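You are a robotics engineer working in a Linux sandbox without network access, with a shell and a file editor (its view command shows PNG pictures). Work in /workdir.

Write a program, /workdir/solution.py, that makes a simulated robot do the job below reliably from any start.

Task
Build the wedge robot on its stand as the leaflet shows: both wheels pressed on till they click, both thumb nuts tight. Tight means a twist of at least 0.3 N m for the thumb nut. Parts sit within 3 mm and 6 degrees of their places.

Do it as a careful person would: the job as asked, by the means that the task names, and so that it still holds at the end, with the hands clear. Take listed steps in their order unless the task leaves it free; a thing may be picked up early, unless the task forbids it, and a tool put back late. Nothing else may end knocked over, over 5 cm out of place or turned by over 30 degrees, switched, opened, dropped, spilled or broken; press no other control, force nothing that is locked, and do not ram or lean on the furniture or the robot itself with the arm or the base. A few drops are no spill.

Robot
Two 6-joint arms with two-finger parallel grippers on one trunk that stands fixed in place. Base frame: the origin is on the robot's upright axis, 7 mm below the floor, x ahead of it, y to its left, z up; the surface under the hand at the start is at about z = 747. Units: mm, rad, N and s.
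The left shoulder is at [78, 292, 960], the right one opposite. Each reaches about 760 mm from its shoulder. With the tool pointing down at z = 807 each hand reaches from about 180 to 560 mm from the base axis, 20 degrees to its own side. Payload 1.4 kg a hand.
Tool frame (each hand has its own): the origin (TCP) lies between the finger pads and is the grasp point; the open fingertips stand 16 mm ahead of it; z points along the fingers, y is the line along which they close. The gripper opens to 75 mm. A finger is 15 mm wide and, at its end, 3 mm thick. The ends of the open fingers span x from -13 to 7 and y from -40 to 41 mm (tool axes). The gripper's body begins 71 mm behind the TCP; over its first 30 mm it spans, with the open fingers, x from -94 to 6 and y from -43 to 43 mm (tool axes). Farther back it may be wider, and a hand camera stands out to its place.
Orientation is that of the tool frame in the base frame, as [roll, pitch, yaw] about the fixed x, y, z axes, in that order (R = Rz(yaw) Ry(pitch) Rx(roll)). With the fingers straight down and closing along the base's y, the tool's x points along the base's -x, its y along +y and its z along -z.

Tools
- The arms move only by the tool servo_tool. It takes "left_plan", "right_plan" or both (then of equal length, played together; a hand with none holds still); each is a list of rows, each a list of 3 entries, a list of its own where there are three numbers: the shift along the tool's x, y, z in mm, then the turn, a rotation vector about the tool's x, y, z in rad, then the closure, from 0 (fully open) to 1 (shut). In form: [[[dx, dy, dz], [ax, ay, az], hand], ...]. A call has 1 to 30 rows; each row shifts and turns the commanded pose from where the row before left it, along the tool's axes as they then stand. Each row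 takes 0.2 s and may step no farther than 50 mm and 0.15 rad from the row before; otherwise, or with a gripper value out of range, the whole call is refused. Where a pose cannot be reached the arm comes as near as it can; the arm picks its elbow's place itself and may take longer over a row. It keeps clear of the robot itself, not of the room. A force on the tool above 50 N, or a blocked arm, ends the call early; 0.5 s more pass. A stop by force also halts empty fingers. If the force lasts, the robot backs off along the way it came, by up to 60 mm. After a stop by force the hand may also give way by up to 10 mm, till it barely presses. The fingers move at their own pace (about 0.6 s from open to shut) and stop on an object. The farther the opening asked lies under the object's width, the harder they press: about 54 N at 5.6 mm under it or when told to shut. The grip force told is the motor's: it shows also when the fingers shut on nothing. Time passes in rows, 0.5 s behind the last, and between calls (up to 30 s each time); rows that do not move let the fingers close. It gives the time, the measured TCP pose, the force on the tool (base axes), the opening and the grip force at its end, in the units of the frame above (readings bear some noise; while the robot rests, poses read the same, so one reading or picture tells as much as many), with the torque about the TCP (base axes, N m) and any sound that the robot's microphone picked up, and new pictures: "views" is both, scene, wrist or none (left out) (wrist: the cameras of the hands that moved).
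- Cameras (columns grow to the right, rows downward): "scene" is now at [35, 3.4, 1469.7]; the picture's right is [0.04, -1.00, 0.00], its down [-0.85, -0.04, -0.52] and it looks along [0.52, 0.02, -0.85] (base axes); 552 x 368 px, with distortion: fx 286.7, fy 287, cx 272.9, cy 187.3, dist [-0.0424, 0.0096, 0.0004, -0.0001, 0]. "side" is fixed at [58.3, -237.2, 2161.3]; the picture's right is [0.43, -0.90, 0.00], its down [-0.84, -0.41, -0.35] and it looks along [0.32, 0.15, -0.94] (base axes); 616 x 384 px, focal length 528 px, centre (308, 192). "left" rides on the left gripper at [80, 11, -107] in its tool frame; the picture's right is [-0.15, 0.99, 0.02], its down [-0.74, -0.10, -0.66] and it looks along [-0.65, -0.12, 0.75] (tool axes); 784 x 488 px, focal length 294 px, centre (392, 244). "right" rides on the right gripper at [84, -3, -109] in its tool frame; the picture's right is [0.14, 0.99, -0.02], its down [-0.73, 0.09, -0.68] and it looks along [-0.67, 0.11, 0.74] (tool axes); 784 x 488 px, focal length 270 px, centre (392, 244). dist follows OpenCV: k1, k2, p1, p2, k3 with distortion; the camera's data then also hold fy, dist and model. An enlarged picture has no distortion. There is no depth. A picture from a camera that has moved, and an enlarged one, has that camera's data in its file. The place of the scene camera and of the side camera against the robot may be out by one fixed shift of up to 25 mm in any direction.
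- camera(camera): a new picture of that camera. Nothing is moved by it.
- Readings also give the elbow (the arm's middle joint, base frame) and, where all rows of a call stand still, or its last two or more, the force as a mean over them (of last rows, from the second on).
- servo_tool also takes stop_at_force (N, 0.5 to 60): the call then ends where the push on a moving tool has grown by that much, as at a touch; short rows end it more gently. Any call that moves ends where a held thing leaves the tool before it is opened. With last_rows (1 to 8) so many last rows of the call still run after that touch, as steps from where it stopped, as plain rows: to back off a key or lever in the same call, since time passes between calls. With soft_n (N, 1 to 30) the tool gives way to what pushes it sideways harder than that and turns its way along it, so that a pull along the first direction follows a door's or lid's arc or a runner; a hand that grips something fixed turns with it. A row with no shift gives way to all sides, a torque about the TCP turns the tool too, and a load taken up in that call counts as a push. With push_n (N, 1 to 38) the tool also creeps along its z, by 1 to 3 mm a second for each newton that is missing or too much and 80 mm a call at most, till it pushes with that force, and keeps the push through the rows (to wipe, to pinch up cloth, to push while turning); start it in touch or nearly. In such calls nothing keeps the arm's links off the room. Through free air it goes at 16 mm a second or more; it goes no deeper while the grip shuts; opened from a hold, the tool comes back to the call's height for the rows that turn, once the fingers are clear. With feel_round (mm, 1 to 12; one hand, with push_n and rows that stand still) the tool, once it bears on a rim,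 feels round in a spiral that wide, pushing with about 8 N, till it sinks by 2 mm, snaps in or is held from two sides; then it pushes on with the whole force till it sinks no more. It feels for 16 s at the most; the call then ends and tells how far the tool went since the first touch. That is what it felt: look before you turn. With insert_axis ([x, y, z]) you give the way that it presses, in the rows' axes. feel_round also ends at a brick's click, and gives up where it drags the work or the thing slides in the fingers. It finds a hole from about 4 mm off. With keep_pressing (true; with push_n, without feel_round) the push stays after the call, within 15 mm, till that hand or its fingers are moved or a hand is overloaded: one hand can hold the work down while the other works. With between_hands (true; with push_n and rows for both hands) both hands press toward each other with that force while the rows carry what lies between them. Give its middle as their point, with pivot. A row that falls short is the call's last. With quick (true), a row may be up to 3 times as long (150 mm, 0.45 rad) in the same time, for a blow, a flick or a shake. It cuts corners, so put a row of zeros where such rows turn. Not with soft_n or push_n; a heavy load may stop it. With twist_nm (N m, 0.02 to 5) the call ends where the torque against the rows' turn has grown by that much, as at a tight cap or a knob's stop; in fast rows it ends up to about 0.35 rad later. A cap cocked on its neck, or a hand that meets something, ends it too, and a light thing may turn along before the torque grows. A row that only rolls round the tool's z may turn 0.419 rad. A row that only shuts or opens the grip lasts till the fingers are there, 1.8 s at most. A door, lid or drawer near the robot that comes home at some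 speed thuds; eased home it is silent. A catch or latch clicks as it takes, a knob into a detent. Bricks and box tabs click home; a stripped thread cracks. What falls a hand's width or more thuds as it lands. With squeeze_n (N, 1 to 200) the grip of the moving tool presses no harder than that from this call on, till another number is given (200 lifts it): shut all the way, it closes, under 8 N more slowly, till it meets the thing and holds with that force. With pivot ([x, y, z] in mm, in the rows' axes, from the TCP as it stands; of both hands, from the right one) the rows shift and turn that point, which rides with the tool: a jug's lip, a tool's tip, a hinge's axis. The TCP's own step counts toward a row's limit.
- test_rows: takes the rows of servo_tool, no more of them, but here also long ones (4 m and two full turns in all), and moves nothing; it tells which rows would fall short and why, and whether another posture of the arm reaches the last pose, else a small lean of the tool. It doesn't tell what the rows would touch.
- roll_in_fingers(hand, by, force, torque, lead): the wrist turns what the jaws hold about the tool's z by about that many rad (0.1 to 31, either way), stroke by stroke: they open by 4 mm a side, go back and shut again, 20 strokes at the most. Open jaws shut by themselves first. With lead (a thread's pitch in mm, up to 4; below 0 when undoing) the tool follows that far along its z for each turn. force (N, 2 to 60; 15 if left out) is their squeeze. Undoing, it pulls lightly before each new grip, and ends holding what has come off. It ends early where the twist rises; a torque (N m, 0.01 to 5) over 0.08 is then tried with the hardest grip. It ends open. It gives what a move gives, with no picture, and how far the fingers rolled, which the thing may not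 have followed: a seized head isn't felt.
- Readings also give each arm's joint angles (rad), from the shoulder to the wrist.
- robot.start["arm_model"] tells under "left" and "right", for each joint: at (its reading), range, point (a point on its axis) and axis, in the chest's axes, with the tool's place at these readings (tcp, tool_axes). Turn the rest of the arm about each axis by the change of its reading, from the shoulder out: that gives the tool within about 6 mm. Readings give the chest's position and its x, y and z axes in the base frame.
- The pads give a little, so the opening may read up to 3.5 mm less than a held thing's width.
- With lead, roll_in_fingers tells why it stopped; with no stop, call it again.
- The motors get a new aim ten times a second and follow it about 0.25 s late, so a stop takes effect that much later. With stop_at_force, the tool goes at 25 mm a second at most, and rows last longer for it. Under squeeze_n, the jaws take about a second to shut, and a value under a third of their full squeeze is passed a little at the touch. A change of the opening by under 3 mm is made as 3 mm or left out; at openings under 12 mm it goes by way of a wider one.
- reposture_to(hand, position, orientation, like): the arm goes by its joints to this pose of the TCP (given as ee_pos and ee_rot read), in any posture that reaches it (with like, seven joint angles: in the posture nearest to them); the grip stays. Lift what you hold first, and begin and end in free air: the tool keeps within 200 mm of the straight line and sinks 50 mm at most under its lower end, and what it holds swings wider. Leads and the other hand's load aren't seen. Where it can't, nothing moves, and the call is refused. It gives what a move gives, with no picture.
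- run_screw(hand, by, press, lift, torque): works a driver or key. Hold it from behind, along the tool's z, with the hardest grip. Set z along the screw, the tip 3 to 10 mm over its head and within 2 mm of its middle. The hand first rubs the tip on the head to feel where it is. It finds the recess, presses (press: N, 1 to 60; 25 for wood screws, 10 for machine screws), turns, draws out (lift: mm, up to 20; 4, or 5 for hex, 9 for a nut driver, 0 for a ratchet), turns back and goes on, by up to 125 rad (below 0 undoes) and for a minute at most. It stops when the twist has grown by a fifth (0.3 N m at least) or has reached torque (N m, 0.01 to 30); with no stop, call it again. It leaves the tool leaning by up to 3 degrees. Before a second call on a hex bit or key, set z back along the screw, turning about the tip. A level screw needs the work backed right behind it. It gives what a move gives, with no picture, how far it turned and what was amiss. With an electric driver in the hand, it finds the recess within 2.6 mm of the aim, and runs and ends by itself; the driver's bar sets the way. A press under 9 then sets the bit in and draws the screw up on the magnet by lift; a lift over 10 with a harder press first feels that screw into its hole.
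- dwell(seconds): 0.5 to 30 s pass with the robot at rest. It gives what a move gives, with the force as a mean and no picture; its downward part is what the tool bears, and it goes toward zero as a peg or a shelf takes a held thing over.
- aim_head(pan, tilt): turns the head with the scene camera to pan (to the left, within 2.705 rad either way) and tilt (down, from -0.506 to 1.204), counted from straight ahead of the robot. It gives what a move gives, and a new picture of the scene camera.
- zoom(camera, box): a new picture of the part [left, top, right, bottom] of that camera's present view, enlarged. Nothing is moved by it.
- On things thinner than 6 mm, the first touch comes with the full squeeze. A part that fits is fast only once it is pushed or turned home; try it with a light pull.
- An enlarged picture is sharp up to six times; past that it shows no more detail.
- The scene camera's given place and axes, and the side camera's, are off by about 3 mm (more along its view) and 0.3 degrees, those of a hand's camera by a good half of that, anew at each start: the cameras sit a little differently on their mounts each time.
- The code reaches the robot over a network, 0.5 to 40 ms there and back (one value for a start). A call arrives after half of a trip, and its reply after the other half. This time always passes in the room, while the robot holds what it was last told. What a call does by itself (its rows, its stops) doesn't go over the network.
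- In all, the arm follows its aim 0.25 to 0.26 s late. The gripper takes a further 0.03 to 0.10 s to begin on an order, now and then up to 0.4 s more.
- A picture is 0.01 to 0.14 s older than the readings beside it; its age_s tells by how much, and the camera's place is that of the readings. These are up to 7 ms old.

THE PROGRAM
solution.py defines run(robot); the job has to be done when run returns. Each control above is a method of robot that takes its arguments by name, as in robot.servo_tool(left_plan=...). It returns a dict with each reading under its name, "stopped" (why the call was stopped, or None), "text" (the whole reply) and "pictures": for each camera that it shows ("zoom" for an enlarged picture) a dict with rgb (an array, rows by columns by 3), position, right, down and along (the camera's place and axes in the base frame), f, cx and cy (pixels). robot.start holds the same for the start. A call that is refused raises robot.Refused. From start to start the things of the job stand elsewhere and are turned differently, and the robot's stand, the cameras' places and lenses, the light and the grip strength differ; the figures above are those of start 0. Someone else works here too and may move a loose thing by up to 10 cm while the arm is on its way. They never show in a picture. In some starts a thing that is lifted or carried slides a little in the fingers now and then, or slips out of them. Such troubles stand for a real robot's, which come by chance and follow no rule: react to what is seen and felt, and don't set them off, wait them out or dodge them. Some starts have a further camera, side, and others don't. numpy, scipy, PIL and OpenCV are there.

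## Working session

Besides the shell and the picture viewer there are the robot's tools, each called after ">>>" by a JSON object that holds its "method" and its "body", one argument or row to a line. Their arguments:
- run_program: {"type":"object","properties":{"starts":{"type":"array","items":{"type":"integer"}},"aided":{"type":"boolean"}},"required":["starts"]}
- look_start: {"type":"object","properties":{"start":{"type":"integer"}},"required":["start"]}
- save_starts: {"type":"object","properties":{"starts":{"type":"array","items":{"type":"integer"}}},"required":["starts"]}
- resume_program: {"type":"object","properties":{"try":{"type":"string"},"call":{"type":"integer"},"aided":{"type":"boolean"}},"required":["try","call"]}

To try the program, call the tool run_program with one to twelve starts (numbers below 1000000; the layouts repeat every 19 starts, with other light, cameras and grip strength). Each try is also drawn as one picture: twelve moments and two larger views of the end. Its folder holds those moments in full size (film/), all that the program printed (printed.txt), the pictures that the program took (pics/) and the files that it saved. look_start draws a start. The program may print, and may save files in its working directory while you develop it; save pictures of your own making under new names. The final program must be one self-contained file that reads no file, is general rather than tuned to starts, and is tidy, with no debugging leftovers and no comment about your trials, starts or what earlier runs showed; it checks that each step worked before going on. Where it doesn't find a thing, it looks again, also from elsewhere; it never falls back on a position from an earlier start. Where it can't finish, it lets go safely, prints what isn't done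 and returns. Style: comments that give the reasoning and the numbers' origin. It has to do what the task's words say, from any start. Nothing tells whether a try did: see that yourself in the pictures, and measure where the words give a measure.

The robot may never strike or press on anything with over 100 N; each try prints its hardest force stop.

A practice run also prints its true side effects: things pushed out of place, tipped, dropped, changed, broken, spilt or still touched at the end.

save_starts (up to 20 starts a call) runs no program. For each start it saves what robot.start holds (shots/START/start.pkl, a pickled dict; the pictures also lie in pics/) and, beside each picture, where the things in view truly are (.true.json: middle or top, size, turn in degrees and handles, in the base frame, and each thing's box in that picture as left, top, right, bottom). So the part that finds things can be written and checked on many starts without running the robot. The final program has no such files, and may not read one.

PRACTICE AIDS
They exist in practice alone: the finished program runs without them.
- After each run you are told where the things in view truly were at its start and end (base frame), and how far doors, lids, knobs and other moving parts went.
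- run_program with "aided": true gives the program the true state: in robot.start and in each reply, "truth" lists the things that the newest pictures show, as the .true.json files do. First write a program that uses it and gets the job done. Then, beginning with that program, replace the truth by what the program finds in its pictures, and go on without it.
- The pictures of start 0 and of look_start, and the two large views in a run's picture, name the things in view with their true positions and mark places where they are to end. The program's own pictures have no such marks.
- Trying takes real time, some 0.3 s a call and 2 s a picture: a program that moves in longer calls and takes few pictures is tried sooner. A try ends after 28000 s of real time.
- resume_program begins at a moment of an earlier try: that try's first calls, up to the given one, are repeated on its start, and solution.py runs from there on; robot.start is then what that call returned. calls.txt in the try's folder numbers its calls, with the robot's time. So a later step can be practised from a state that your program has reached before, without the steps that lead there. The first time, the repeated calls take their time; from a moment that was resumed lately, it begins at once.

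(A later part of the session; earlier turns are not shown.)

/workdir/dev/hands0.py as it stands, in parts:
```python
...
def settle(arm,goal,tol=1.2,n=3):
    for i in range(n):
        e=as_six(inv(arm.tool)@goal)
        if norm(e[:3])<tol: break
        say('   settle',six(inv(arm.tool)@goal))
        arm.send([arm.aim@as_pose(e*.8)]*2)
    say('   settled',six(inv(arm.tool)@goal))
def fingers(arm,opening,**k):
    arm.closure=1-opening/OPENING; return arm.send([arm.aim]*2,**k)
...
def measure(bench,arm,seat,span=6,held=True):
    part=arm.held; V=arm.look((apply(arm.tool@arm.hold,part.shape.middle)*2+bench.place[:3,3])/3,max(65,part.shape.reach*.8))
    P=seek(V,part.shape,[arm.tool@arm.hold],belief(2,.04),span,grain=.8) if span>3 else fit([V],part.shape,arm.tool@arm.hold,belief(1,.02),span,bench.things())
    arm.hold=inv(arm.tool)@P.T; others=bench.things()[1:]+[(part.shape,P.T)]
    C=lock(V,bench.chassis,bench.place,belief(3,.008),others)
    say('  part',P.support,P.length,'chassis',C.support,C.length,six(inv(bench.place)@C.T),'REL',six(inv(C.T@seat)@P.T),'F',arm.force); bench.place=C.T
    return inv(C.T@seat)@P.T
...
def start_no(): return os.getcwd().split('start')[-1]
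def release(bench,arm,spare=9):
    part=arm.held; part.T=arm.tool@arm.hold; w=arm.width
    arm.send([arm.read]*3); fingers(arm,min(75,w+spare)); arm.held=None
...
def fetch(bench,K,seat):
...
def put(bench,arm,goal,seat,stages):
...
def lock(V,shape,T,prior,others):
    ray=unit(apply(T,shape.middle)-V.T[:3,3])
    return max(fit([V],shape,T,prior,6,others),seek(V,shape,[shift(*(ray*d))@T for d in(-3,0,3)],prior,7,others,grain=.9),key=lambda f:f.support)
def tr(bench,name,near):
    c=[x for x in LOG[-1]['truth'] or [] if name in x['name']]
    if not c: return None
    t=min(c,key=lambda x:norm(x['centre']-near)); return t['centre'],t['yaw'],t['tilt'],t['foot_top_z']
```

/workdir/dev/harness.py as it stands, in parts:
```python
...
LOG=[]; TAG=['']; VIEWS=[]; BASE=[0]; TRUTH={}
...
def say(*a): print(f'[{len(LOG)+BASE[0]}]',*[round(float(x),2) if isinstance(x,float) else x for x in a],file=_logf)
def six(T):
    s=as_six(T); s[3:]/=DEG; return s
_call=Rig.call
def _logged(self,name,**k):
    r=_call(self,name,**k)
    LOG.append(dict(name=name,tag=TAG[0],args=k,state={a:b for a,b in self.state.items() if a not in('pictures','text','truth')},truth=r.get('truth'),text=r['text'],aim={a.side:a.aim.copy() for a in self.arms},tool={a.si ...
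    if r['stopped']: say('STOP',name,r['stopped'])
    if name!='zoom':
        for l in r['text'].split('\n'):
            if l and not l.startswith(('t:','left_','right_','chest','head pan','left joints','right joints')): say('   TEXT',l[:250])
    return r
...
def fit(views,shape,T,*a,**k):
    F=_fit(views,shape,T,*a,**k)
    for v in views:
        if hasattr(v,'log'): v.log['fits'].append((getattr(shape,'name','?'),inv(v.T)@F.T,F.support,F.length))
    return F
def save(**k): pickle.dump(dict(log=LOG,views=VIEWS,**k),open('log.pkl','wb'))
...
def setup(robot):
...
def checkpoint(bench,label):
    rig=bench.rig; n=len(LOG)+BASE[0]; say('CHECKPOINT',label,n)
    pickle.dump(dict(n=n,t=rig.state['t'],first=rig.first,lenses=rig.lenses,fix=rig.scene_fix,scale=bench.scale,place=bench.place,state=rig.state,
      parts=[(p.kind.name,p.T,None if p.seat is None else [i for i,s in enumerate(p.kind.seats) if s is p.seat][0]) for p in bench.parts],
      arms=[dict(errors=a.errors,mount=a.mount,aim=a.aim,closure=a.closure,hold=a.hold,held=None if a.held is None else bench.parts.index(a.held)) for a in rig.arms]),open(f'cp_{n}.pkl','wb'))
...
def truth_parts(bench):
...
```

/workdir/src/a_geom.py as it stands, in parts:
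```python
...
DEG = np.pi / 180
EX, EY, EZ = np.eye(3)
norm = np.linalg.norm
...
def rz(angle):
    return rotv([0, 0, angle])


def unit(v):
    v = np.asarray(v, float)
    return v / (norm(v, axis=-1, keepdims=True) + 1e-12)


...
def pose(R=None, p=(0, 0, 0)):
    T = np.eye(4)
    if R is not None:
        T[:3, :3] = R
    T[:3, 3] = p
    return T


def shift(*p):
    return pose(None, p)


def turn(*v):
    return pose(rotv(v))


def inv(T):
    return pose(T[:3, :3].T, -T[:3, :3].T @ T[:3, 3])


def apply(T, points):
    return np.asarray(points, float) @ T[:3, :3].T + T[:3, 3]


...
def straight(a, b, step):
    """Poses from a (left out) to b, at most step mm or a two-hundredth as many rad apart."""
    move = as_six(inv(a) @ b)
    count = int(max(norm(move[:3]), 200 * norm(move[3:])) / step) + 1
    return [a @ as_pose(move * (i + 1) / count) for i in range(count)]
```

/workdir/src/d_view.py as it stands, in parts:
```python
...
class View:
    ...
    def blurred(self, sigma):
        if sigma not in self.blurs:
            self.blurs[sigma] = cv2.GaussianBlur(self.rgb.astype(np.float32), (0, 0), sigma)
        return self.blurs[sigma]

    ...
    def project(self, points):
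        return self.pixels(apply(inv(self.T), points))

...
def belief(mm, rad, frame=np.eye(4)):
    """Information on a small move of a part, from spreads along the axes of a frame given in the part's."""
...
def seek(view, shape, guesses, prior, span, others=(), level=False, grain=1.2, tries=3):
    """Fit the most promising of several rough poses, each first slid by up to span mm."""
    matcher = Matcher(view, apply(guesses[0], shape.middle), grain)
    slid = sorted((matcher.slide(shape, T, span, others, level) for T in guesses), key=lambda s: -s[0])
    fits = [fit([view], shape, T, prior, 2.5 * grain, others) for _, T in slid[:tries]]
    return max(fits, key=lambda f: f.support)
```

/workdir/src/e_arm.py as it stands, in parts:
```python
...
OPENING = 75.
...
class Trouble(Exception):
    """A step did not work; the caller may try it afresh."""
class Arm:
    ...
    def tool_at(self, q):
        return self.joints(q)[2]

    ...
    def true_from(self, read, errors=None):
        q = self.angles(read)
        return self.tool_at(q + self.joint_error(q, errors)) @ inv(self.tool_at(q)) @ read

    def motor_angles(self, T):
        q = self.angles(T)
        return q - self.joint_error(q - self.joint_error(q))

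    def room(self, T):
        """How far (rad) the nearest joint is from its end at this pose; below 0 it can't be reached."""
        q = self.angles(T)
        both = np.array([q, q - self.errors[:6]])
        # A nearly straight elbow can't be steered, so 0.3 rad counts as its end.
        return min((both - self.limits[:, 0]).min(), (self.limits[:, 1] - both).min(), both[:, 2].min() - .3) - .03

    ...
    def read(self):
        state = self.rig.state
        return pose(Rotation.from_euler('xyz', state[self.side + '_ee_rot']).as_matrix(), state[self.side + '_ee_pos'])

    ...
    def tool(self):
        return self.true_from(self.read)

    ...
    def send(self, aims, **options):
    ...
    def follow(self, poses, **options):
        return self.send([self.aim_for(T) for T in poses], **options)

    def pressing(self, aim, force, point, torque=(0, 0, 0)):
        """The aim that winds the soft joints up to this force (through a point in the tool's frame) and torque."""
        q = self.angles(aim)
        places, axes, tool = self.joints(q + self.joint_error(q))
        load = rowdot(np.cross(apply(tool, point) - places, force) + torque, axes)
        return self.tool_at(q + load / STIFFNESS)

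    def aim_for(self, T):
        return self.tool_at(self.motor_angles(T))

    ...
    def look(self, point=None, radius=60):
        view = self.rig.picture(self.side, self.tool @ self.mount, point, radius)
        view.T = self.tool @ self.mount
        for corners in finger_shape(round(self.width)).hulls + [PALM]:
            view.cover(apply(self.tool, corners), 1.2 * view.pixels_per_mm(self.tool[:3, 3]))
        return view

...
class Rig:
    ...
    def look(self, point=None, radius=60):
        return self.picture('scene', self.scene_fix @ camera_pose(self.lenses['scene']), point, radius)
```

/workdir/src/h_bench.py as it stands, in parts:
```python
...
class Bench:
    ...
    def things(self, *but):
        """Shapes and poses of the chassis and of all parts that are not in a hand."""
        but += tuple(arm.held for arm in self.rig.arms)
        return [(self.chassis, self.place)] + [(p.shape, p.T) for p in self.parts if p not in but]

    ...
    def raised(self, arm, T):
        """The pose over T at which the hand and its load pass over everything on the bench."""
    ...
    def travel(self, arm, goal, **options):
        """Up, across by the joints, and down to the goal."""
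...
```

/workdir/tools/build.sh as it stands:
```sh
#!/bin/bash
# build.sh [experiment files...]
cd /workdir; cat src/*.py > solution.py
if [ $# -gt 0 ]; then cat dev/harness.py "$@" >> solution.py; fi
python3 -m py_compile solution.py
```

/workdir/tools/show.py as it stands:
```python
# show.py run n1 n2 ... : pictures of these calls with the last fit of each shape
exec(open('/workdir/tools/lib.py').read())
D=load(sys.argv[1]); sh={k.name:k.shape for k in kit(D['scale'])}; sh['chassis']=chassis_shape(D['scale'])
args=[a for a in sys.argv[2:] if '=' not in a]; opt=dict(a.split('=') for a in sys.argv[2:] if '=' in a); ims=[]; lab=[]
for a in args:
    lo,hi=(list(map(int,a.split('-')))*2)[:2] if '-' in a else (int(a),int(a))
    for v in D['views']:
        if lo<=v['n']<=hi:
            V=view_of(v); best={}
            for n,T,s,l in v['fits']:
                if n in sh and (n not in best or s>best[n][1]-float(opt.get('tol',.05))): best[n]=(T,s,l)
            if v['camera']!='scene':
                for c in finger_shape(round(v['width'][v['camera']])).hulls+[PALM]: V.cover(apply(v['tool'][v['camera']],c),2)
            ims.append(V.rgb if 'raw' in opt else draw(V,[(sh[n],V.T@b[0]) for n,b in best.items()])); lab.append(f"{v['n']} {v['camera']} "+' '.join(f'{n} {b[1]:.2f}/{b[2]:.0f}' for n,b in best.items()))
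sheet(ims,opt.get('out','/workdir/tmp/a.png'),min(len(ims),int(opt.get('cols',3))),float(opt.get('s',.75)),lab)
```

View /workdir/tmp/a.png

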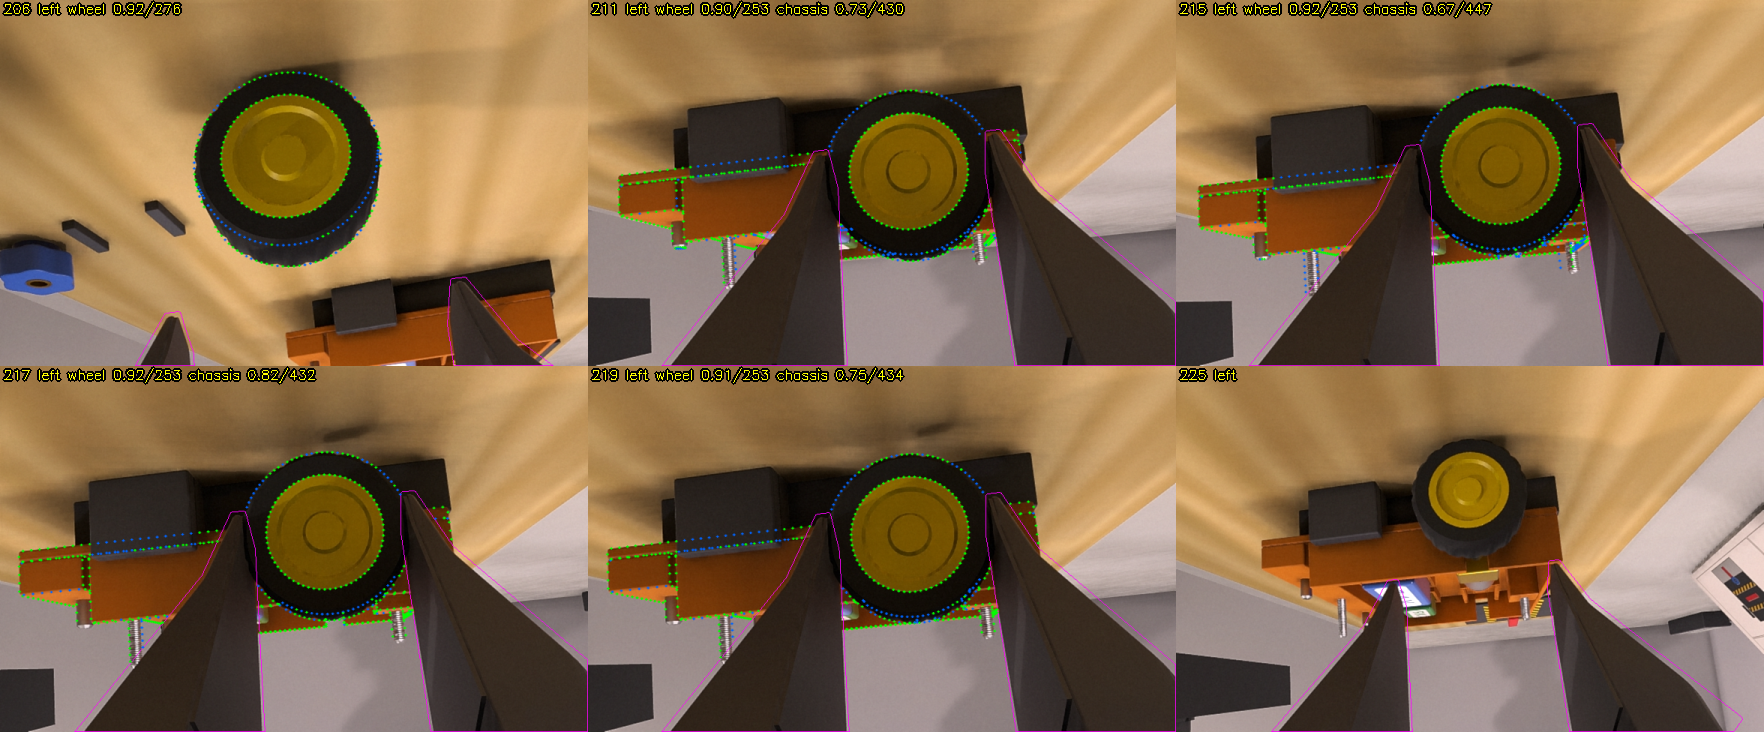

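```bash
cd /workdir && cut -c1-150 runs/014_start2/dev.txt; tail -22 runs/014_start21/dev.txt | cut -c1-170
```

```text
[4] rest [ 0.6 -9.8 12.5  1.4 -3.1 -2. ] [-2.2  2.4  0.8] [-0.1  1.   0. ]
[5] rest [  0.8 -10.   12.8   1.3  -3.1  -1.8] [-2.2  2.5  0.8] [-0.1  0.7  0.1]
[6] rest [  0.8 -10.   12.8   1.3  -3.1  -1.8] [-2.2  2.5  0.8] [-1.3  1.  -0.4]
[7] rest [  0.8 -10.   12.8   1.3  -3.1  -1.8] [-2.2  2.5  0.8] [-1.1  1.1 -0.6]
[9] cmd   2 [ 3.4 -6.5 12.9 -1.  -1.8 -1.9] [-1.4  3.1 -0.7] [-4.6  2.  -1.5]
[10] cmd   4 [ 2.6 -4.9 16.1 -2.3 -2.8  0.9] [-1.9  3.3 -2.2] [-1.1  0.5  0.1]
[11]   dwell [ 2.6 -4.9 15.8 -2.  -2.8  0.9] [-1.9  3.3 -2.1] [0.1 0.7 0.2]
[12]   dwell [ 2.6 -4.9 15.8 -2.  -2.8  0.9] [-1.9  3.3 -2.1] [-1.1  0.9 -0.5]
[13]   dwell [ 2.6 -4.9 15.8 -2.  -2.8  0.9] [-1.9  3.3 -2.1] [-1.1  0.4 -0.1]
[14] cmd   6 [ 3.4 -2.7 14.3  1.9 -1.3  2.7] [-2.3  3.8 -2.7] [-0.4  0.2 -0.2]
[15] cmd   8 [ 4.  -1.2 17.2  3.8 -2.1  0.8] [-3.3  4.9 -4.2] [-3.5  2.3 -0.8]
[16] cmd  10 [ 5.5 -2.6 22.8  0.1 -1.9  2.3] [-3.3  5.7 -5. ] [ 2.6 -1.4  0.1]
[17]   dwell [ 6.5  3.5 12.5 11.3  5.9  8.7] [-3.8  5.2 -5. ] [-1.   0.4  0.8]
[18]   dwell [ 6.5  3.5 12.5 11.3  5.9  8.7] [-3.8  5.2 -5. ] [-1.3  1.4 -0.7]
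[19]   dwell [ 6.5  3.5 12.5 11.3  5.9  8.7] [-3.8  5.2 -5. ] [-0.6  0.8 -0.6]
[20] cmd  12 [ 9.7  3.2 15.8  8.7  9.  10. ] [-3.4  6.1 -5.7] [-0.1  0.3  0.2]
[21] cmd  14 [13.4  9.5 14.9 16.  13.6 13.4] [-4.4  7.9 -8.2] [-1.2  0.4  0.3]
[22] cmd  16 [13.3  9.8 18.7 13.3 12.2 13.5] [-4.6  8.3 -9.3] [-1.4 -0.3 -0.4]
[23] cmd  20 [15.4 11.4 21.4 16.6 16.5 13.5] [ -5.9   9.4 -10.7] [ 3.1 -2.  -0.1]
[24]   dwell [15.6 12.4 21.8 16.8 16.5 14. ] [ -6.    9.6 -11.2] [0.4 0.1 0. ]
[25]   dwell [15.6 12.4 21.8 16.8 16.5 14. ] [ -6.    9.6 -11.2] [-0.1  0.1  0.5]
[26]   dwell [15.6 12.4 21.8 16.8 16.5 14. ] [ -6.    9.6 -11.2] [ 0.3 -0.3  0. ]
[27] cmd  24 [20.8 16.1 26.4 17.2 21.5 18. ] [ -6.4  11.7 -13.9] [-0.5  0.3  0.2]
[28] cmd  20 [18.3 17.3 23.4 18.7 20.  17.4] [ -6.6  10.8 -13.7] [-0.6  0.3  0.1]
[29]   dwell [18.1 17.6 23.1 18.8 20.  17.2] [ -6.6  10.7 -13.7] [-1.  -0.3 -0.3]
[30]   dwell [18.1 17.6 23.1 18.8 20.  17.2] [ -6.6  10.7 -13.7] [-0.7  0.3 -0.2]
[31]   dwell [18.1 17.6 23.1 18.8 20.  17.2] [ -6.6  10.7 -13.7] [-0.5  0.8  0.4]
[32] cmd  16 [15.8 17.6 21.1 17.  18.  16.1] [ -6.2   9.6 -13.2] [-0.8 -0.1  0.2]
[33] cmd  12 [13.8 15.5 14.8 14.6 15.  14.7] [ -4.4   7.9 -10.7] [-0.8  0.5 -0.5]
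[34] cmd   8 [ 7.5 15.6  8.  15.8 10.  12.2] [-4.3  5.4 -9. ] [0.4 0.7 0.3]
[35] cmd   4 [ 4.5 11.5  5.2  6.2  4.6  3.9] [-2.1  3.1 -6.4] [-0.2 -1.7  0.1]
[36]   dwell [ 4.5 11.5  5.5  5.8  4.6  3.9] [-2.1  3.1 -6.5] [ 1.1  0.1 -0.3]
[37]   dwell [ 4.5 11.5  5.5  5.8  4.6  3.9] [-2.1  3.1 -6.5] [ 2.3 -0.6 -0.8]
[38]   dwell [ 4.5 11.5  5.5  5.8  4.6  3.9] [-2.1  3.1 -6.5] [ 0.4 -0.4 -0.3]
[39] cmd   0 [ 0.6  6.2 -2.   4.5  1.1  2.8] [-0.6  0.6 -2.2] [ 1.2 -0.5  0.1]
[40] cmd  -4 [-3.3  1.9 -4.9  0.2 -2.7 -1.4] [ 0.3 -1.5  0.5] [ 2.8 -1.2  0.7]
[41] cmd  -8 [ -8.6   1.8 -10.3   0.1  -8.   -4.8] [ 0.5 -3.6  2. ] [ 0.  -0.5 -0.8]
[61] plain [-2.44 -1.37  4.45 -1.58 -3.17  0.2  -0.93 -0.04 -0.6 ] [2.81 9.06 6.1  2.86 1.2  3.09 1.17 1.12 2.69]
[81] slow [-3.72 -0.4   3.02  0.85 -1.46 -1.45 -1.72 -0.61 -0.67] [2.48 7.01 3.67 3.31 1.26 4.24 0.82 1.07 2.52]
[101] decay [-4.41  5.86 -6.03  4.14 -3.62 -4.39 -0.78 -1.3  -1.  ] [1.09 2.81 4.08 2.16 0.97 1.79 0.38 0.69 0.72]
[121] decay_slow [ -2.93   9.99 -10.65   1.84  -2.64  -2.72   0.86  -1.76  -1.49] [1.82 2.03 3.85 2.65 0.83 2.02 0.76 0.57 0.76]
[24]   dwell [16.5 11.8 23.5 15.8 15.2 14.8] [ -5.8  10.2 -11.4] [-0.1  0.5 -0.6]
[25]   dwell [16.5 11.8 23.5 15.8 15.2 14.8] [ -5.8  10.2 -11.4] [-0.7  0.4 -0.8]
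[26]   dwell [16.5 11.8 23.5 15.8 15.2 14.8] [ -5.8  10.2 -11.4] [-0.3 -0.4  0.3]
[27] cmd  24 [20.9 12.9 35.2 15.3 21.8 21.8] [ -7.7  12.7 -14.8] [-3.6  0.7 -0.8]
[28] cmd  20 [17.7 13.  29.  20.  20.6 22.2] [ -7.9  11.4 -13.3] [-1.4  1.  -1. ]
[29]   dwell [17.7 13.  29.  20.  20.6 22.2] [ -7.9  11.4 -13.3] [-0.2  1.3  0.1]
[30]   dwell [17.7 13.  29.  20.  20.6 22.2] [ -7.9  11.4 -13.3] [-0.2  0.5  0.4]
[31]   dwell [17.7 13.  29.  20.  20.6 22.2] [ -7.9  11.4 -13.3] [-0.9  0.7 -0.5]
[32] cmd  16 [16.  13.6 23.2 19.1 18.1 17.3] [ -6.8  10.1 -12.1] [-0.6  0.5 -0.7]
[33] cmd  12 [11.1 12.8 16.8 16.5 12.  14.2] [ -5.5   7.8 -10.1] [-0.5  1.2  0. ]
[34] cmd   8 [ 8.2 10.7 11.8  9.6 12.8 13.3] [-3.7  4.8 -7.8] [ 0.3 -0.4 -0.8]
[35] cmd   4 [ 2.1  6.6 11.9  7.2  4.6  1.3] [-4.3  3.2 -6.1] [ 0.8 -0.8 -0.2]
[36]   dwell [ 2.1  6.6 11.9  7.2  4.6  1.3] [-4.3  3.2 -6.1] [ 0.8 -0.6 -0.1]
[37]   dwell [ 2.1  6.6 11.9  7.2  4.6  1.3] [-4.3  3.2 -6.1] [ 0.7 -0.2  0.2]
[38]   dwell [ 2.1  6.6 11.9  7.2  4.6  1.3] [-4.3  3.2 -6.1] [-0.1 -0.5 -0.3]
[39] cmd   0 [-2.9  4.9  4.4  4.6 -0.8 -1.3] [-2.9  0.5 -3.4] [ 0.  -0.2 -0.3]
[40] cmd  -4 [-6.1  2.7 -2.9  1.9 -1.3 -4.1] [-1.5 -2.2 -0.4] [0.8 0.9 0.2]
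[41] cmd  -8 [-10.6  -0.3  -6.8  -2.9  -6.6  -5.2] [-0.3 -4.5  2. ] [-0.1  0.6 -0.3]
[61] plain [-3.55 -3.73  7.91 -3.1  -2.47  0.48 -1.62 -0.31 -0.48] [3.15 7.85 3.93 3.05 1.29 3.14 0.76 1.32 2.58]
[81] slow [-3.33 -4.47  8.78 -3.52 -0.09 -0.13 -1.89 -0.51 -0.38] [2.47 8.45 6.72 4.08 1.35 3.83 1.   1.09 2.24]
[101] decay [-4.09  2.25  0.2   1.14 -2.17 -4.26 -1.43 -0.97 -1.06] [1.11 2.6  4.07 3.23 1.68 1.49 0.33 0.29 0.84]
[121] decay_slow [-3.59  4.63  4.01 -7.09 -2.71 -2.21 -0.47 -1.17 -2.96] [1.06 1.59 4.54 4.74 1.56 1.9  0.59 0.35 1.01]
```

```bash
cd /workdir && cat > dev/hands1.py <<'EOF'
SHAKE=np.array([8,25,-25,15,15,15])*.001
def shake_to(arm,T):
    q=arm.motor_angles(T)
    arm.send([arm.aim_for(X) for X in straight(arm.true_from(arm.aim),T,4)]+[arm.tool_at(q+SHAKE*(-1)**i*max(0,1-i/14)) for i in range(17)])
    say('   shaken',(arm.read-arm.aim)[:3,3],six(inv(arm.aim)@arm.read)[3:]); arm.aim=arm.read
def bore_dark(V,T,s):
    eye=apply(inv(T),V.T[:3,3]); d=np.sign(eye[0]); im=V.blurred(.8)
    def lev(rs): 
        p=V.project(apply(T,[(8*d*s,r*s*np.cos(a),r*s*np.sin(a)) for r in rs for a in np.arange(12)*np.pi/6])).round().astype(int); return im[p[:,1].clip(0,V.height-1),p[:,0].clip(0,V.width-1),:2].mean(1)
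    return d,unit(eye)[0],np.percentile(lev((0,1,2,3)),25)/np.median(lev((8,10,14)))
def pick(bench,part,arm,grip,t,opening,squeeze=200):
    part.T=part.T@t
    T=part.T@grip.T; arm.closure=1-opening/OPENING
    hov=bench.raised(arm,T); low=shift(0,0,40)@T
    bench.travel(arm,low if arm.room(low)>0 else hov)
    V=arm.look(part.middle,part.shape.reach+20)
    F=seek(V,part.shape,[part.T],belief(6,.03),14,bench.things(part),grain=.9)
    if F.support<.5:
        arm.look(); nm={'battery':'pack'}.get(part.kind.name,part.kind.name); tt=min((x for x in LOG[-1]['truth'] if nm in x['name'] and x['centre'][2]<bench.place[2,3]+8),key=lambda x:norm(x['centre']-part.middle)); say('MOVED',F.support,tt)
        V=arm.look(np.array(tt['centre']),60); F=seek(V,part.shape,[pose(rz(y*DEG),tt['centre'])@shift(*-part.shape.middle) for y in range(0,360,6)],belief(6,.03),14,level=True); part.T=F.T; raise Trouble('moved')
    say('seen',part.kind.name,F.support,six(inv(part.T)@F.T)); part.T=F.T
    if part.kind.name=='wheel':
        d,c,k=bore_dark(V,F.T,bench.scale); say('bore',d,c,k)
        if (k<.6)==(d>0): part.T=F.T@turn(0,0,np.pi); raise Trouble('flipped')
    T=part.T@grip.T
    arm.follow(straight(arm.tool,shift(0,0,25)@T,10)+straight(shift(0,0,25)@T,shift(0,0,1)@T,8)); settle(arm,T)
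    arm.hold=inv(arm.tool)@part.T
    fingers(arm,0,squeeze_n=squeeze); say('width',arm.width,grip.width,bench.rig.state[arm.side+'_gripper_force']); arm.held=part
def work_in(bench,arm,goal,out,touch,centre,radius=7,force=1.5,last=4,point=(0,0,0),twist=0):
    """out: unit vector (part frame) pointing out of the seat"""
    G=bench.place@goal; now=(inv(G)@arm.tool@arm.hold)[:3,3]@out; u=np.roll(out,1); v=np.cross(out,u); pt=apply(arm.hold,point); aims=[]
    for i in range(60):
        r=np.interp(i,[0,3,16,34,54],[0,2.5,2.5,radius,0]); a=i*np.pi/3
        d=np.interp(i,[3,16,54],[now,touch-1,touch-3]); f=np.interp(i,[12,20,44,56],[0,force,force,last])
        side=r*(np.cos(a)*u+np.sin(a)*v)*(1,1,1.4)+centre*min(1,i/16)
        aims.append(arm.pressing(arm.aim_for(G@shift(*(side+d*out))@turn(0,0,twist*r*np.sin(i*.45))@inv(arm.hold)),-f*G[:3,:3]@out,pt))
    arm.send(aims); return measure(bench,arm,goal,2.5)
def start_on(bench,arm,goal,out,touch,name,**k):
    bench.travel(arm,shift(0,0,3)@bench.place@goal@shift(*(out*(touch+10)))@inv(arm.hold)); measure(bench,arm,goal); say('hold',six(arm.grip.T@arm.hold))
    for n in range(5):
        shake_to(arm,bench.place@goal@shift(*(out*(touch+5)))@inv(arm.hold)); measure(bench,arm,goal,2.5)
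        say('work',n); rel=work_in(bench,arm,goal,out,touch,np.zeros(3),**k); say('   truth',tr(bench,name,arm.tool[:3,3]),tr(bench,'chassis',arm.tool[:3,3]))
        if rel[:3,3]@out<touch-2.2: return rel
    raise Trouble('not on')
def wheel(bench,seat):
    K=bench.kinds[1]; arm,goal=fetch(bench,K,seat); part=arm.held
    rel=start_on(bench,arm,goal,EX,12*bench.scale,'wheel'); pt=arm.hold[:3,3]; f0=4
    for f in (7,10,14,18,22,26,30):
        G=(bench.place@goal)[:3,:3]; T=bench.place@goal@shift(rel[0,3],0,0)@inv(arm.hold)
        r=arm.send([arm.pressing(arm.aim_for(T),-(G[:,0]+.15*EZ)*np.interp(i,[0,5],[f0,f]),pt) for i in range(1,10)]); f0=f
        rel=measure(bench,arm,goal,2.5); say('press',f,arm.force,tr(bench,'wheel',T[:3,3]),tr(bench,'motor',T[:3,3]),tr(bench,'chassis',T[:3,3]))
        if 'click' in r['text'] or r['stopped']: break
    arm.send(straight(arm.aim,arm.read,10)); measure(bench,arm,goal,2.5)
    release(bench,arm,16); arm.follow(straight(arm.tool,shift(0,0,40)@arm.tool,6)); V=arm.look(T[:3,3],70); part.seat=seat
    P=fit([V],part.shape,part.T,belief(2,.03),3,bench.things(part)); C=lock(V,bench.chassis,bench.place,belief(3,.008),bench.things()[1:])
    say('RESULT',part.kind.name,P.support,C.support,six(inv(C.T@goal)@P.T),tr(bench,'wheel',T[:3,3]),tr(bench,'motor',T[:3,3]),tr(bench,'chassis',T[:3,3]))
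def on_studs(bench,K,seat):
    arm,goal=fetch(bench,K,seat); part=arm.held
    rel=start_on(bench,arm,goal,EZ,{'ramp':27,'plate':15}[K.name]*bench.scale,K.name,twist=.005)
    for n in range(4):
        if rel[2,3]<1.5: break
        say('more'); rel=work_in(bench,arm,goal,EZ,max(3,rel[2,3]-10),np.zeros(3),twist=.008)
    release(bench,arm,16); arm.follow(straight(arm.tool,shift(0,0,40)@arm.tool,6)); V=arm.look(part.middle,80); part.seat=seat
    P=fit([V],part.shape,part.T,belief(2,.03),3,bench.things(part)); C=lock(V,bench.chassis,bench.place,belief(3,.008),bench.things()[1:])
    say('RESULT',part.kind.name,P.support,C.support,six(inv(C.T@goal)@P.T),tr(bench,K.name,part.middle),tr(bench,'chassis',part.middle))
def nut(bench,seat):
    K=bench.kinds[6]; arm,goal=fetch(bench,K,seat); part=arm.held
    try: rel=start_on(bench,arm,goal,EZ,11*bench.scale,'nut')
    except Trouble: pass
    checkpoint(bench,'nut on')
EOF
cat > dev/x6.py <<'EOF'
def run(robot):
    try:
        bench=setup(robot); truth_parts(bench); K=bench.kinds
        if start_no()=='4':
            for p in bench.parts:
                if p.kind.name=='wheel':
                    V=bench.rig.look(p.middle,45); F=seek(V,p.shape,[p.T],belief(4,.03),8,level=True); d,c,k=bore_dark(V,F.T,bench.scale); say('scene bore',d,c,k)
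                    if (k<.6)==(d>0): p.T=p.T@turn(0,0,np.pi)
            for seat in K[0].seats:
                arm,goal=fetch(bench,K[0],seat); put(bench,arm,goal,seat,[shift(-5,0,30),shift(-5,0,18),shift(-2,0,11)])
            checkpoint(bench,'motors')
            for seat in K[1].seats: wheel(bench,seat)
        else:
            on_studs(bench,K[4],K[4].seats[0]); on_studs(bench,K[5],K[5].seats[0]); checkpoint(bench,'plate'); nut(bench,K[6].seats[0])
    except Exception: say(traceback.format_exc())
    finally: save(place=bench.place,scale=bench.scale)
EOF
tools/build.sh dev/hands0.py dev/hands1.py dev/x6.py
```

```text
(no output)
```

>>> {"method": "run_program", "body": {
  "starts": [4,0],
  "aided": true
}}

```text
start 4: the program did not end by itself; ended at 7318 s after 1944 calls; force stops 0; side effects: none; picture: runs/015_start4/film.png
truly, at the start (base frame, mm): gear motor middle [409.0, 137.0, 754.0], turned -118.0 degrees; gear motor middle [419.0, -168.0, 754.0], turned 122.0 degrees; battery pack middle [338.0, 117.0, 754.0], turned -67.0 degrees; radio receiver middle [305.0, -245.0, 753.0], turned -25.0 degrees; front ramp middle [538.0, 144.0, 759.0], turned -110.0 degrees; top plate middle [527.0, -359.0, 754.0], turned -171.0 degrees; robot wheel middle [341.0, 191.0, 767.0], turned -7.0 degrees; robot wheel middle [330.0, -202.0, 767.0], turned 178.0 degrees; thumb nut middle [264.0, -381.0, 751.0], turned 166.0 degrees; thumb nut middle [435.0, 271.0, 751.0], turned -40.0 degrees
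truly, at the end (base frame, mm): gear motor middle [470.0, 43.0, 778.0], turned -144.0 degrees; gear motor middle [469.0, -60.0, 778.0], turned 100.0 degrees; battery pack middle [338.0, 117.0, 754.0], turned -67.0 degrees; radio receiver middle [305.0, -245.0, 753.0], turned -25.0 degrees; front ramp middle [538.0, 144.0, 759.0], turned -110.0 degrees; top plate middle [527.0, -359.0, 754.0], turned -171.0 degrees; robot wheel middle [341.0, 191.0, 767.0], turned -7.0 degrees; robot wheel middle [330.0, -202.0, 767.0], turned 178.0 degrees; thumb nut middle [264.0, -381.0, 751.0], turned 166.0 degrees; thumb nut middle [435.0, 271.0, 751.0], turned -40.0 degrees; robot chassis middle [436.0, -8.0, 784.0], turned -91.0 degrees; wedge work board middle [429.0, -8.0, 752.0], turned -92.0 degrees; wedge robot leaflet middle [758.0, 96.0, 867.0], turned -85.0 degrees

start 0: the program ran to its end; ended at 270 s after 96 calls; force stops 0; side effects: wedge lid is still touched; picture: runs/015_start0/film.png
truly, at the start (base frame, mm): gear motor middle [453.0, 94.0, 766.0], turned 116.0 degrees; gear motor middle [474.0, -191.0, 766.0], turned 36.0 degrees; battery pack middle [311.0, 316.0, 766.0], turned 39.0 degrees; radio receiver middle [305.0, 28.0, 765.0], turned 59.0 degrees; front ramp middle [540.0, 228.0, 771.0], turned -67.0 degrees; top plate middle [602.0, -316.0, 766.0], turned 46.0 degrees; robot wheel middle [346.0, 153.0, 778.0], turned 86.0 degrees; robot wheel middle [413.0, -258.0, 778.0], turned -52.0 degrees; thumb nut middle [468.0, -351.0, 763.0], turned -172.0 degrees; thumb nut middle [477.0, -273.0, 763.0], turned -169.0 degrees; robot chassis middle [478.0, -36.0, 796.0], turned -81.0 degrees; wedge work board middle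 [468.0, -37.0, 764.0], turned -81.0 degrees
truly, at the end (base frame, mm): gear motor middle [454.0, 94.0, 766.0], turned 116.0 degrees; gear motor middle [474.0, -191.0, 766.0], turned 36.0 degrees; battery pack middle [312.0, 316.0, 766.0], turned 39.0 degrees; radio receiver middle [306.0, 28.0, 765.0], turned 59.0 degrees; front ramp middle [394.0, -49.0, 786.0], turned -82.0 degrees; top plate middle [502.0, -67.0, 827.0], turned 97.0 degrees; robot wheel middle [346.0, 153.0, 779.0], turned 86.0 degrees; robot wheel middle [413.0, -258.0, 779.0], turned -52.0 degrees; thumb nut middle [469.0, -351.0, 763.0], turned -172.0 degrees; thumb nut middle [478.0, -273.0, 763.0], turned -169.0 degrees; robot chassis middle [478.0, -36.0, 795.0], turned -82.0 degrees; wedge work board middle [468.0, -37.0, 764.0], turned -81.0 degrees; wedge robot leaflet middle [767.0, 102.0, 880.0], turned -81.0 degrees
```

```bash
cd /workdir; cut -c1-230 runs/015_start0/dev.txt | tail -n +7; echo; cut -c1-200 runs/015_start4/dev.txt | sed -n '12,75p'
```

```text
[41] motor 36.0 [np.float64(0.85), np.float64(0.41)]
[42] ramp -67.0 [np.float64(0.95), np.float64(0.28)]
[43] wheel 86.0 [np.float64(0.99), np.float64(0.96)]
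[44] wheel -52.0 [np.float64(0.98), np.float64(0.98)]
[44] true chassis [478.0, -36.0, 796.0] -81.0 [775.0, 816.0]
[44] ramp choices 10 [(2.1, 'left', 0.2), (2.1, 'left', 0.6), (2.4, 'left', 0.1), (2.4, 'left', 1.0)]
[46] seen ramp 0.93 [ 8.78  2.71 -1.74  0.01  0.35 -0.68]
[47]    settle [ 2.79  0.95  4.68 -0.31  0.18  0.22]
[48]    settled [-0.61 -0.23 -0.52 -0.21 -0.05  0.1 ]
[49] width 12.9 13.0 53.8
[51]   part 0.85 828.93 chassis 0.88 225.92 [-0.23  0.52  0.74  0.35  0.1  -0.16] REL [ 0.35 -1.4  40.78 -0.4  -0.37  0.02] F [ 0.2  0.  -0.9]
[51] hold [ 0.17 -0.57  2.    0.59  0.01 -0.29]
[52]    shaken [-0.57  0.52 -2.01] [-0.22  0.35 -0.08]
[53]   part 0.83 800.89 chassis 0.9 208.06 [ 0.97 -1.16  0.08  0.13 -0.19 -0.19] REL [-1.29  0.79 28.73 -0.51  0.37  0.31] F [-0.24  0.16 -1.06]
[53] work 0
[56]   part 0.84 779.28 chassis 0.83 216.04 [-0.03 -1.85 -0.5  -0.3   0.06 -0.61] REL [ 0.19  1.09 19.63  0.12  0.08  0.87] F [-0.49  0.32  0.84]
[56]    truth ([392.0, -49.0, 806.0], -81.0, 0, [790.0, 821.0]) ([476.0, -36.0, 796.0], -82.0, 0, [775.0, 816.0])
[56] more
[59]   part 0.88 696.96 chassis 0.8 269.29 [-1.15 -2.83  0.77  0.49 -0.24  0.56] REL [-0.23  2.84  0.22 -0.58  0.36 -0.22] F [-0.97  1.24  0.69]
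[63] RESULT ramp 0.9 0.74 [-0.27  1.41  0.39  1.7   0.17 -0.03] ([391.0, -48.0, 786.0], -82.0, 2, [769.0, 803.0]) ([475.0, -36.0, 796.0], -82.0, 0, [775.0, 816.0])
[63] plate choices 24 [(3.4, 'right', 1.6), (3.4, 'right', 1.6), (3.7, 'right', 1.0), (3.7, 'right', 1.0)]
[66] seen plate 0.7 [ 6.29 -4.26 -3.87  0.02  0.29 -1.26]
[67]    settle [ 2.    0.52  3.96 -0.08  0.27  0.2 ]
[68]    settled [-0.21 -0.15  0.39  0.08 -0.06  0.14]
[69] width 12.9 12.81 53.7
[71]   part 0.65 828.61 chassis 0.15 139.66 [ 6.03  8.68 -4.99  1.81 -1.91 -1.74] REL [ 4.35  9.47 30.66  2.18 -1.58  1.76] F [-1.  -0.5 -2.1]
[71] hold [ 1.03  0.13  0.59 -0.32 -0.01  0.03]
[72]    shaken [-1.98 -0.28  0.14] [-0.51 -0.13  0.29]
[73]   part 0.64 826.6 chassis 0.14 214.36 [ 3.24  6.45 -4.79  1.78 -2.02 -1.9 ] REL [ 1.19  7.14 24.88  2.47 -2.2   1.87] F [1.28 0.36 1.82]
[73] work 0
[76]   part 0.65 826.77 chassis 0.14 224.62 [ 4.81  8.82 -4.51  1.78 -1.97 -1.82] REL [ 3.51  9.79 28.46  3.69 -2.89  1.22] F [ 0.41 -0.04  7.94]
[76]    truth ([483.0, -57.0, 830.0], 94.0, 4, [813.0, 846.0]) ([475.0, -36.0, 798.0], -82.0, 2, [774.0, 821.0])
[77]    shaken [-5.45  2.66 11.25] [-1.2  -0.93  0.83]
[78]   part 0.65 829.79 chassis 0.19 267.67 [ 2.12  5.76  1.38  0.98 -0.32 -0.99] REL [ 3.78  9.37 30.43  2.48 -1.33  0.73] F [-0.43  0.05  5.31]
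[78] work 1
[81]   part 0.58 816.37 chassis 0.41 411.81 [ 6.63 -6.09 -3.85 -1.04 -1.91  2.51] REL [  9.75 -23.33  20.77  -5.22  -2.56  -2.26] F [-1.63  0.34  8.39]
[81]    truth ([514.0, -53.0, 824.0], 92.0, 13, [794.0, 854.0]) ([478.0, -36.0, 795.0], -81.0, 0, [775.0, 816.0])
[82]    shaken [18.05  8.35  4.06] [ 4.17 -1.28 -2.11]
[83]   part 0.61 818.55 chassis 0.35 415.52 [ 6.78 -3.45 -0.84 -1.89 -1.05  1.85] REL [ 12.01 -23.05  24.06  -6.69  -1.95  -1.67] F [-0.04  0.69  3.14]
[83] work 2
[86]   part 0.65 822.37 chassis 0.21 273.3 [ 5.4  -1.89 -2.85 -0.23 -1.55  0.75] REL [  7.24 -10.09  26.25  -2.91  -2.85  -0.64] F [-2.09  0.4   8.81]
[86]    truth ([501.0, -65.0, 826.0], 96.0, 10, [799.0, 854.0]) ([478.0, -36.0, 795.0], -81.0, 0, [775.0, 816.0])
[87]    shaken [7.89 8.13 8.38] [ 2.05 -1.6  -0.99]
[88]   part 0.66 823.83 chassis 0.2 317.83 [-0.97  2.12 -2.38  0.83 -0.15 -0.4 ] REL [ 5.03 -8.99 30.64 -1.66 -1.59  0.38] F [0.34 1.33 5.25]
[88] work 3
[91]   part 0.66 820.65 chassis 0.19 295.15 [ 4.5  -1.72  0.26 -0.36 -1.26  0.88] REL [ 7.27 -9.9  26.9  -3.43 -3.03 -0.63] F [-3.08  1.19 12.  ]
[91]    truth ([501.0, -66.0, 826.0], 97.0, 12, [796.0, 857.0]) ([478.0, -36.0, 795.0], -81.0, 0, [775.0, 816.0])
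[92]    shaken [6.91 8.66 8.84] [ 2.27 -1.91 -1.  ]
[93]   part 0.65 818.5 chassis 0.19 312.04 [-1.23  0.95 -2.49  0.44 -0.54  0.01] REL [ 4.65 -9.14 31.63 -2.24 -2.32 -0.07] F [-0.08  1.5   7.01]
[93] work 4
[96]   part 0.66 815.56 chassis 0.19 293.21 [ 1.75  0.26 -2.64  0.1   0.07  0.22] REL [ 5.26 -8.54 31.38 -3.18 -1.56 -0.04] F [-2.6   2.84 14.41]
[96]    truth ([502.0, -67.0, 827.0], 97.0, 14, [795.0, 860.0]) ([478.0, -36.0, 795.0], -82.0, 0, [775.0, 816.0])
[96] Traceback (most recent call last):
  File "solution.py", line 1407, in run
    on_studs(bench,K[4],K[4].seats[0]); on_studs(bench,K[5],K[5].seats[0]); checkpoint(bench,'plate'); nut(bench,K[6].seats[0])
                                        ~~~~~~~~^^^^^^^^^^^^^^^^^^^^^^^^^^
  File "solution.py", line 1382, in on_studs
    rel=start_on(bench,arm,goal,EZ,{'ramp':27,'plate':15}[K.name]*bench.scale,K.name,twist=.005)
  File "solution.py", line 1367, in start_on
    raise Trouble('not on')
<run_path>.Trouble: not on


[45] scene bore 1.0 0.3 0.57566243
[46] scene bore 1.0 0.24 1.0047371
[46] motor choices 11 [(3.9, 'left', 0.1), (3.9, 'left', 0.2), (4.2, 'left', 0.6), (4.2, 'left', 0.0)]
[49] seen motor 0.91 [-2.82 11.24 -1.01  1.02 -0.64 -0.31]
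[50]    settle [-0.05  0.21  3.36  0.26  0.48  0.03]
[51]    settle [-0.21  1.48  0.   -0.16 -0.11  0.11]
[52]    settled [ 0.37 -0.32 -0.34 -0.12  0.    0.  ]
[53] width 20.9 21.69 52.1
[55]   part 0.91 142.18 chassis 0.86 1407.7 [ 1.01 -1.2  -0.15 -0.04  0.16 -0.17] REL [-3.37 -0.01 37.15 -1.08  1.21 -0.06] F [0.2 0.5 0.6]
[55] hold [ 0.29  0.18 -0.09 -1.01  0.7   0.1 ]
[57]   part 0.9 144.11 chassis 0.87 1351.62 [ 0.03  0.03  0.17 -0.    0.01 -0.09] REL [-4.9   0.95 30.39 -0.08  0.31  0.08] F [-1.65  1.51 -0.42]
[59]   part 0.8 142.66 chassis 0.86 1284.18 [ 0.01  0.23 -0.29  0.09 -0.03  0.12] REL [-4.78  1.28 17.86 -0.09  0.11  0.01] F [-1.86  1.38 -0.26]
[61]   part 0.8 124.0 chassis 0.85 1199.15 [-1.17 -0.22  0.23  0.04  0.05  0.85] REL [-4.03  0.94  9.5  -0.3  -0.18 -0.74] F [-0.72  0.63 -0.83]
[63]   part 0.8 125.69 chassis 0.84 1202.33 [-0.63 -0.3   0.12 -0.14  0.01  0.27] REL [-3.63  0.79  9.59  0.14 -0.26 -0.8 ] F [-0.84  0.33 -0.6 ]
[63] wiggle
[65]   part 0.87 113.47 chassis 0.82 1038.54 [ 0.07 -0.85 -0.7  -0.02 -0.07  0.52] REL [-0.55 -0.12 -0.8  -0.25  0.15 -0.53] F [-0.4  0.4  2.4]
[69] RESULT motor 0.89 0.8 [-0.73  0.   -1.15 -1.28 -0.27 -0.61]
[69] motor choices 11 [(3.4, 'right', 0.1), (3.5, 'right', 0.2), (3.6, 'right', 0.0), (3.8, 'right', 0.6)]
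[73] seen motor 0.85 [ 5.1   6.36 -1.    1.07 -0.71  0.81]
[74]    settle [ 0.45 -1.87  3.41  0.43  0.12 -0.12]
[75]    settled [-0.88  0.34 -0.22 -0.18  0.02 -0.05]
[76] width 20.9 21.69 51.7
[78]   part 0.86 138.1 chassis 0.84 1489.54 [ 0.64 -0.41 -0.01 -0.1  -0.22  0.29] REL [-3.9   1.09 36.75 -0.01  0.92 -0.64] F [-0.2  0.1  0.1]
[78] hold [ 0.2  -0.4   0.34 -0.66  0.65  0.05]
[80]   part 0.76 139.0 chassis 0.85 1392.43 [-0.6  -0.67  0.06  0.04 -0.12  0.17] REL [-2.93 -0.19 29.76 -0.24  0.67 -0.54] F [-1.58 -1.14 -0.51]
[82]   part 0.75 139.06 chassis 0.83 1345.4 [ 0.03  0.59 -0.15 -0.01 -0.01 -0.1 ] REL [-5.48  0.03 19.88  0.4   0.47 -0.25] F [-0.58 -0.25 -0.18]
[84]   part 0.71 128.52 chassis 0.83 1297.0 [ 1.46  0.83 -0.06  0.02  0.01 -0.18] REL [-4.63 -0.55 13.75 -0.17  0.05  0.21] F [-1.14 -0.28  0.02]
[86]   part 0.76 120.67 chassis 0.83 1210.01 [ 0.21 -0.15  0.48 -0.03 -0.01 -0.47] REL [-3.41 -0.93  8.12 -0.27 -0.1   0.71] F [ 1.77  1.23 -0.65]
[86] wiggle
[88]   part 0.83 111.52 chassis 0.81 1059.85 [-0.57 -0.95 -0.93 -0.18  0.02 -0.06] REL [-0.69 -0.01 -0.83 -0.04 -0.07  0.2 ] F [0.6 0.1 4.3]
[92] RESULT motor 0.88 0.79 [-0.61  0.1  -0.8  -0.61 -0.25  0.27]
[92] CHECKPOINT motors 92
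[92] wheel choices 9 [(5.5, 'left', 0.6), (5.6, 'left', 1.0), (5.7, 'left', 0.2), (6.1, 'left', 1.6)]
[96] seen wheel 0.99 [ 2.24 11.51  0.52  3.68 -0.35  0.22]
[96] bore -1.0 -0.26 0.98574483
[96] wheel choices 7 [(5.3, 'left', 0.6), (5.5, 'left', 0.2), (5.6, 'left', 1.0), (6.1, 'left', 1.6)]
[99] seen wheel 0.95 [-0.02  0.84  1.43  0.14  0.19 -0.02]
[99] bore -1.0 -0.25 1.0756136
[99] wheel choices 9 [(5.5, 'left', 0.6), (5.6, 'left', 1.0), (5.7, 'left', 0.2), (6.0, 'left', 1.6)]
[102] seen wheel 0.99 [ 1.12  0.55 -1.62  0.12  0.19  0.07]
[102] bore -1.0 -0.25 0.9352754
[102] wheel choices 7 [(5.3, 'left', 0.6), (5.5, 'left', 0.2), (5.6, 'left', 1.0), (6.1, 'left', 1.6)]
[105] seen wheel 0.95 [ 1.22  0.78  1.55  0.16  0.14 -0.04]
[105] bore -1.0 -0.27 1.0156814
[105] wheel choices 9 [(5.5, 'left', 0.6), (5.6, 'left', 1.0), (5.7, 'left', 0.2), (6.0, 'left', 1.6)]
[108] seen wheel 0.99 [ 1.34  0.84 -1.68  0.22  0.09  0.13]
[108] bore -1.0 -0.26 0.96533763
[108] wheel choices 7 [(5.3, 'left', 0.6), (5.5, 'left', 0.2), (5.6, 'left', 1.0), (6.1, 'left', 1.6)]
[111] seen wheel 0.95 [ 1.07  0.55  1.78 -0.14  0.15 -0.13]
[111] bore -1.0 -0.27 1.0351946
[111] wheel choices 9 [(5.5, 'left', 0.6), (5.6, 'left', 1.0), (5.7, 'left', 0.2), (6.0, 'left', 1.6)]
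[114] seen wheel 1.0 [ 0.94  0.31 -1.81  0.22  0.21  0.26]
[114] bore -1.0 -0.26 0.9755888
[114] wheel choices 7 [(5.3, 'left', 0.6), (5.5, 'left', 0.2), (5.6, 'left', 1.0), (6.1, 'left', 1.6)]
[117] seen wheel 0.95 [ 1.15  0.6   2.03  0.14  0.11 -0.27]
[117] bore -1.0 -0.26 1.0336895
[117] wheel choices 9 [(5.5, 'left', 0.6), (5.6, 'left', 1.0), (5.7, 'left', 0.2), (6.0, 'left', 1.6)]
[120] seen wheel 1.0 [ 0.62  0.88 -2.14  0.15  0.12  0.12]
[120] bore -1.0 -0.26 1.0412481
[120] wheel choices 7 [(5.3, 'left', 0.6), (5.5, 'left', 0.2), (5.6, 'left', 1.0), (6.1, 'left', 1.6)]
[123] seen wheel 0.94 [ 0.86  0.62  1.79  0.14  0.15 -0.17]
[123] bore -1.0 -0.26 1.0412656
[123] wheel choices 9 [(5.5, 'left', 0.6), (5.6, 'left', 1.0), (5.7, 'left', 0.2), (6.0, 'left', 1.6)]
[126] seen wheel 1.0 [ 1.19  0.39 -1.64  0.22  0.17  0.27]
```

```bash
cd /workdir && python3 - <<'EOF'
s=open('dev/harness.py').read()
s=s.replace("def _logged(self,name,**k):\n","T_START=time.time(); LIMIT=[400,720]\nclass Halt(BaseException): pass\ndef _logged(self,name,**k):\n    if len(LOG)>LIMIT[0] or time.time()-T_START>LIMIT[1]: say('HALT'); raise Halt()\n")
open('dev/harness.py','w').write(s)
EOF
ls runs/015_start4 runs/015_start4/pics | head -20; ls runs/015_start4/pics/*zoom.png | wc -l; du -sh runs/015_start4; df -h /workdir | tail -1; python3 tools/show.py 015_start0 51 56 59 66 71 73 cols=3 s=.75; sed -n '44,47p;96,99p' runs/015_start4/calls.txt | cut -c1-150
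```

```text
runs/015_start4:
calls.txt
cp_92.pkl
dev.txt
film
film.png
pics
printed.txt
solution.py

runs/015_start4/pics:
000_left.json
000_left.png
000_right.json
000_right.png
000_scene.json
000_scene.png
000_side.json
000_side.png
004_scene.json
660
293M	runs/015_start4
/dev/vda        252G  2.5G   79G   4% /
44 104.0 s zoom
45 104.1 s zoom
46 104.2 s zoom
47 111.1 s servo_tool
96 201.0 s zoom
97 207.8 s servo_tool
98 212.4 s servo_tool
99 212.4 s zoom
```

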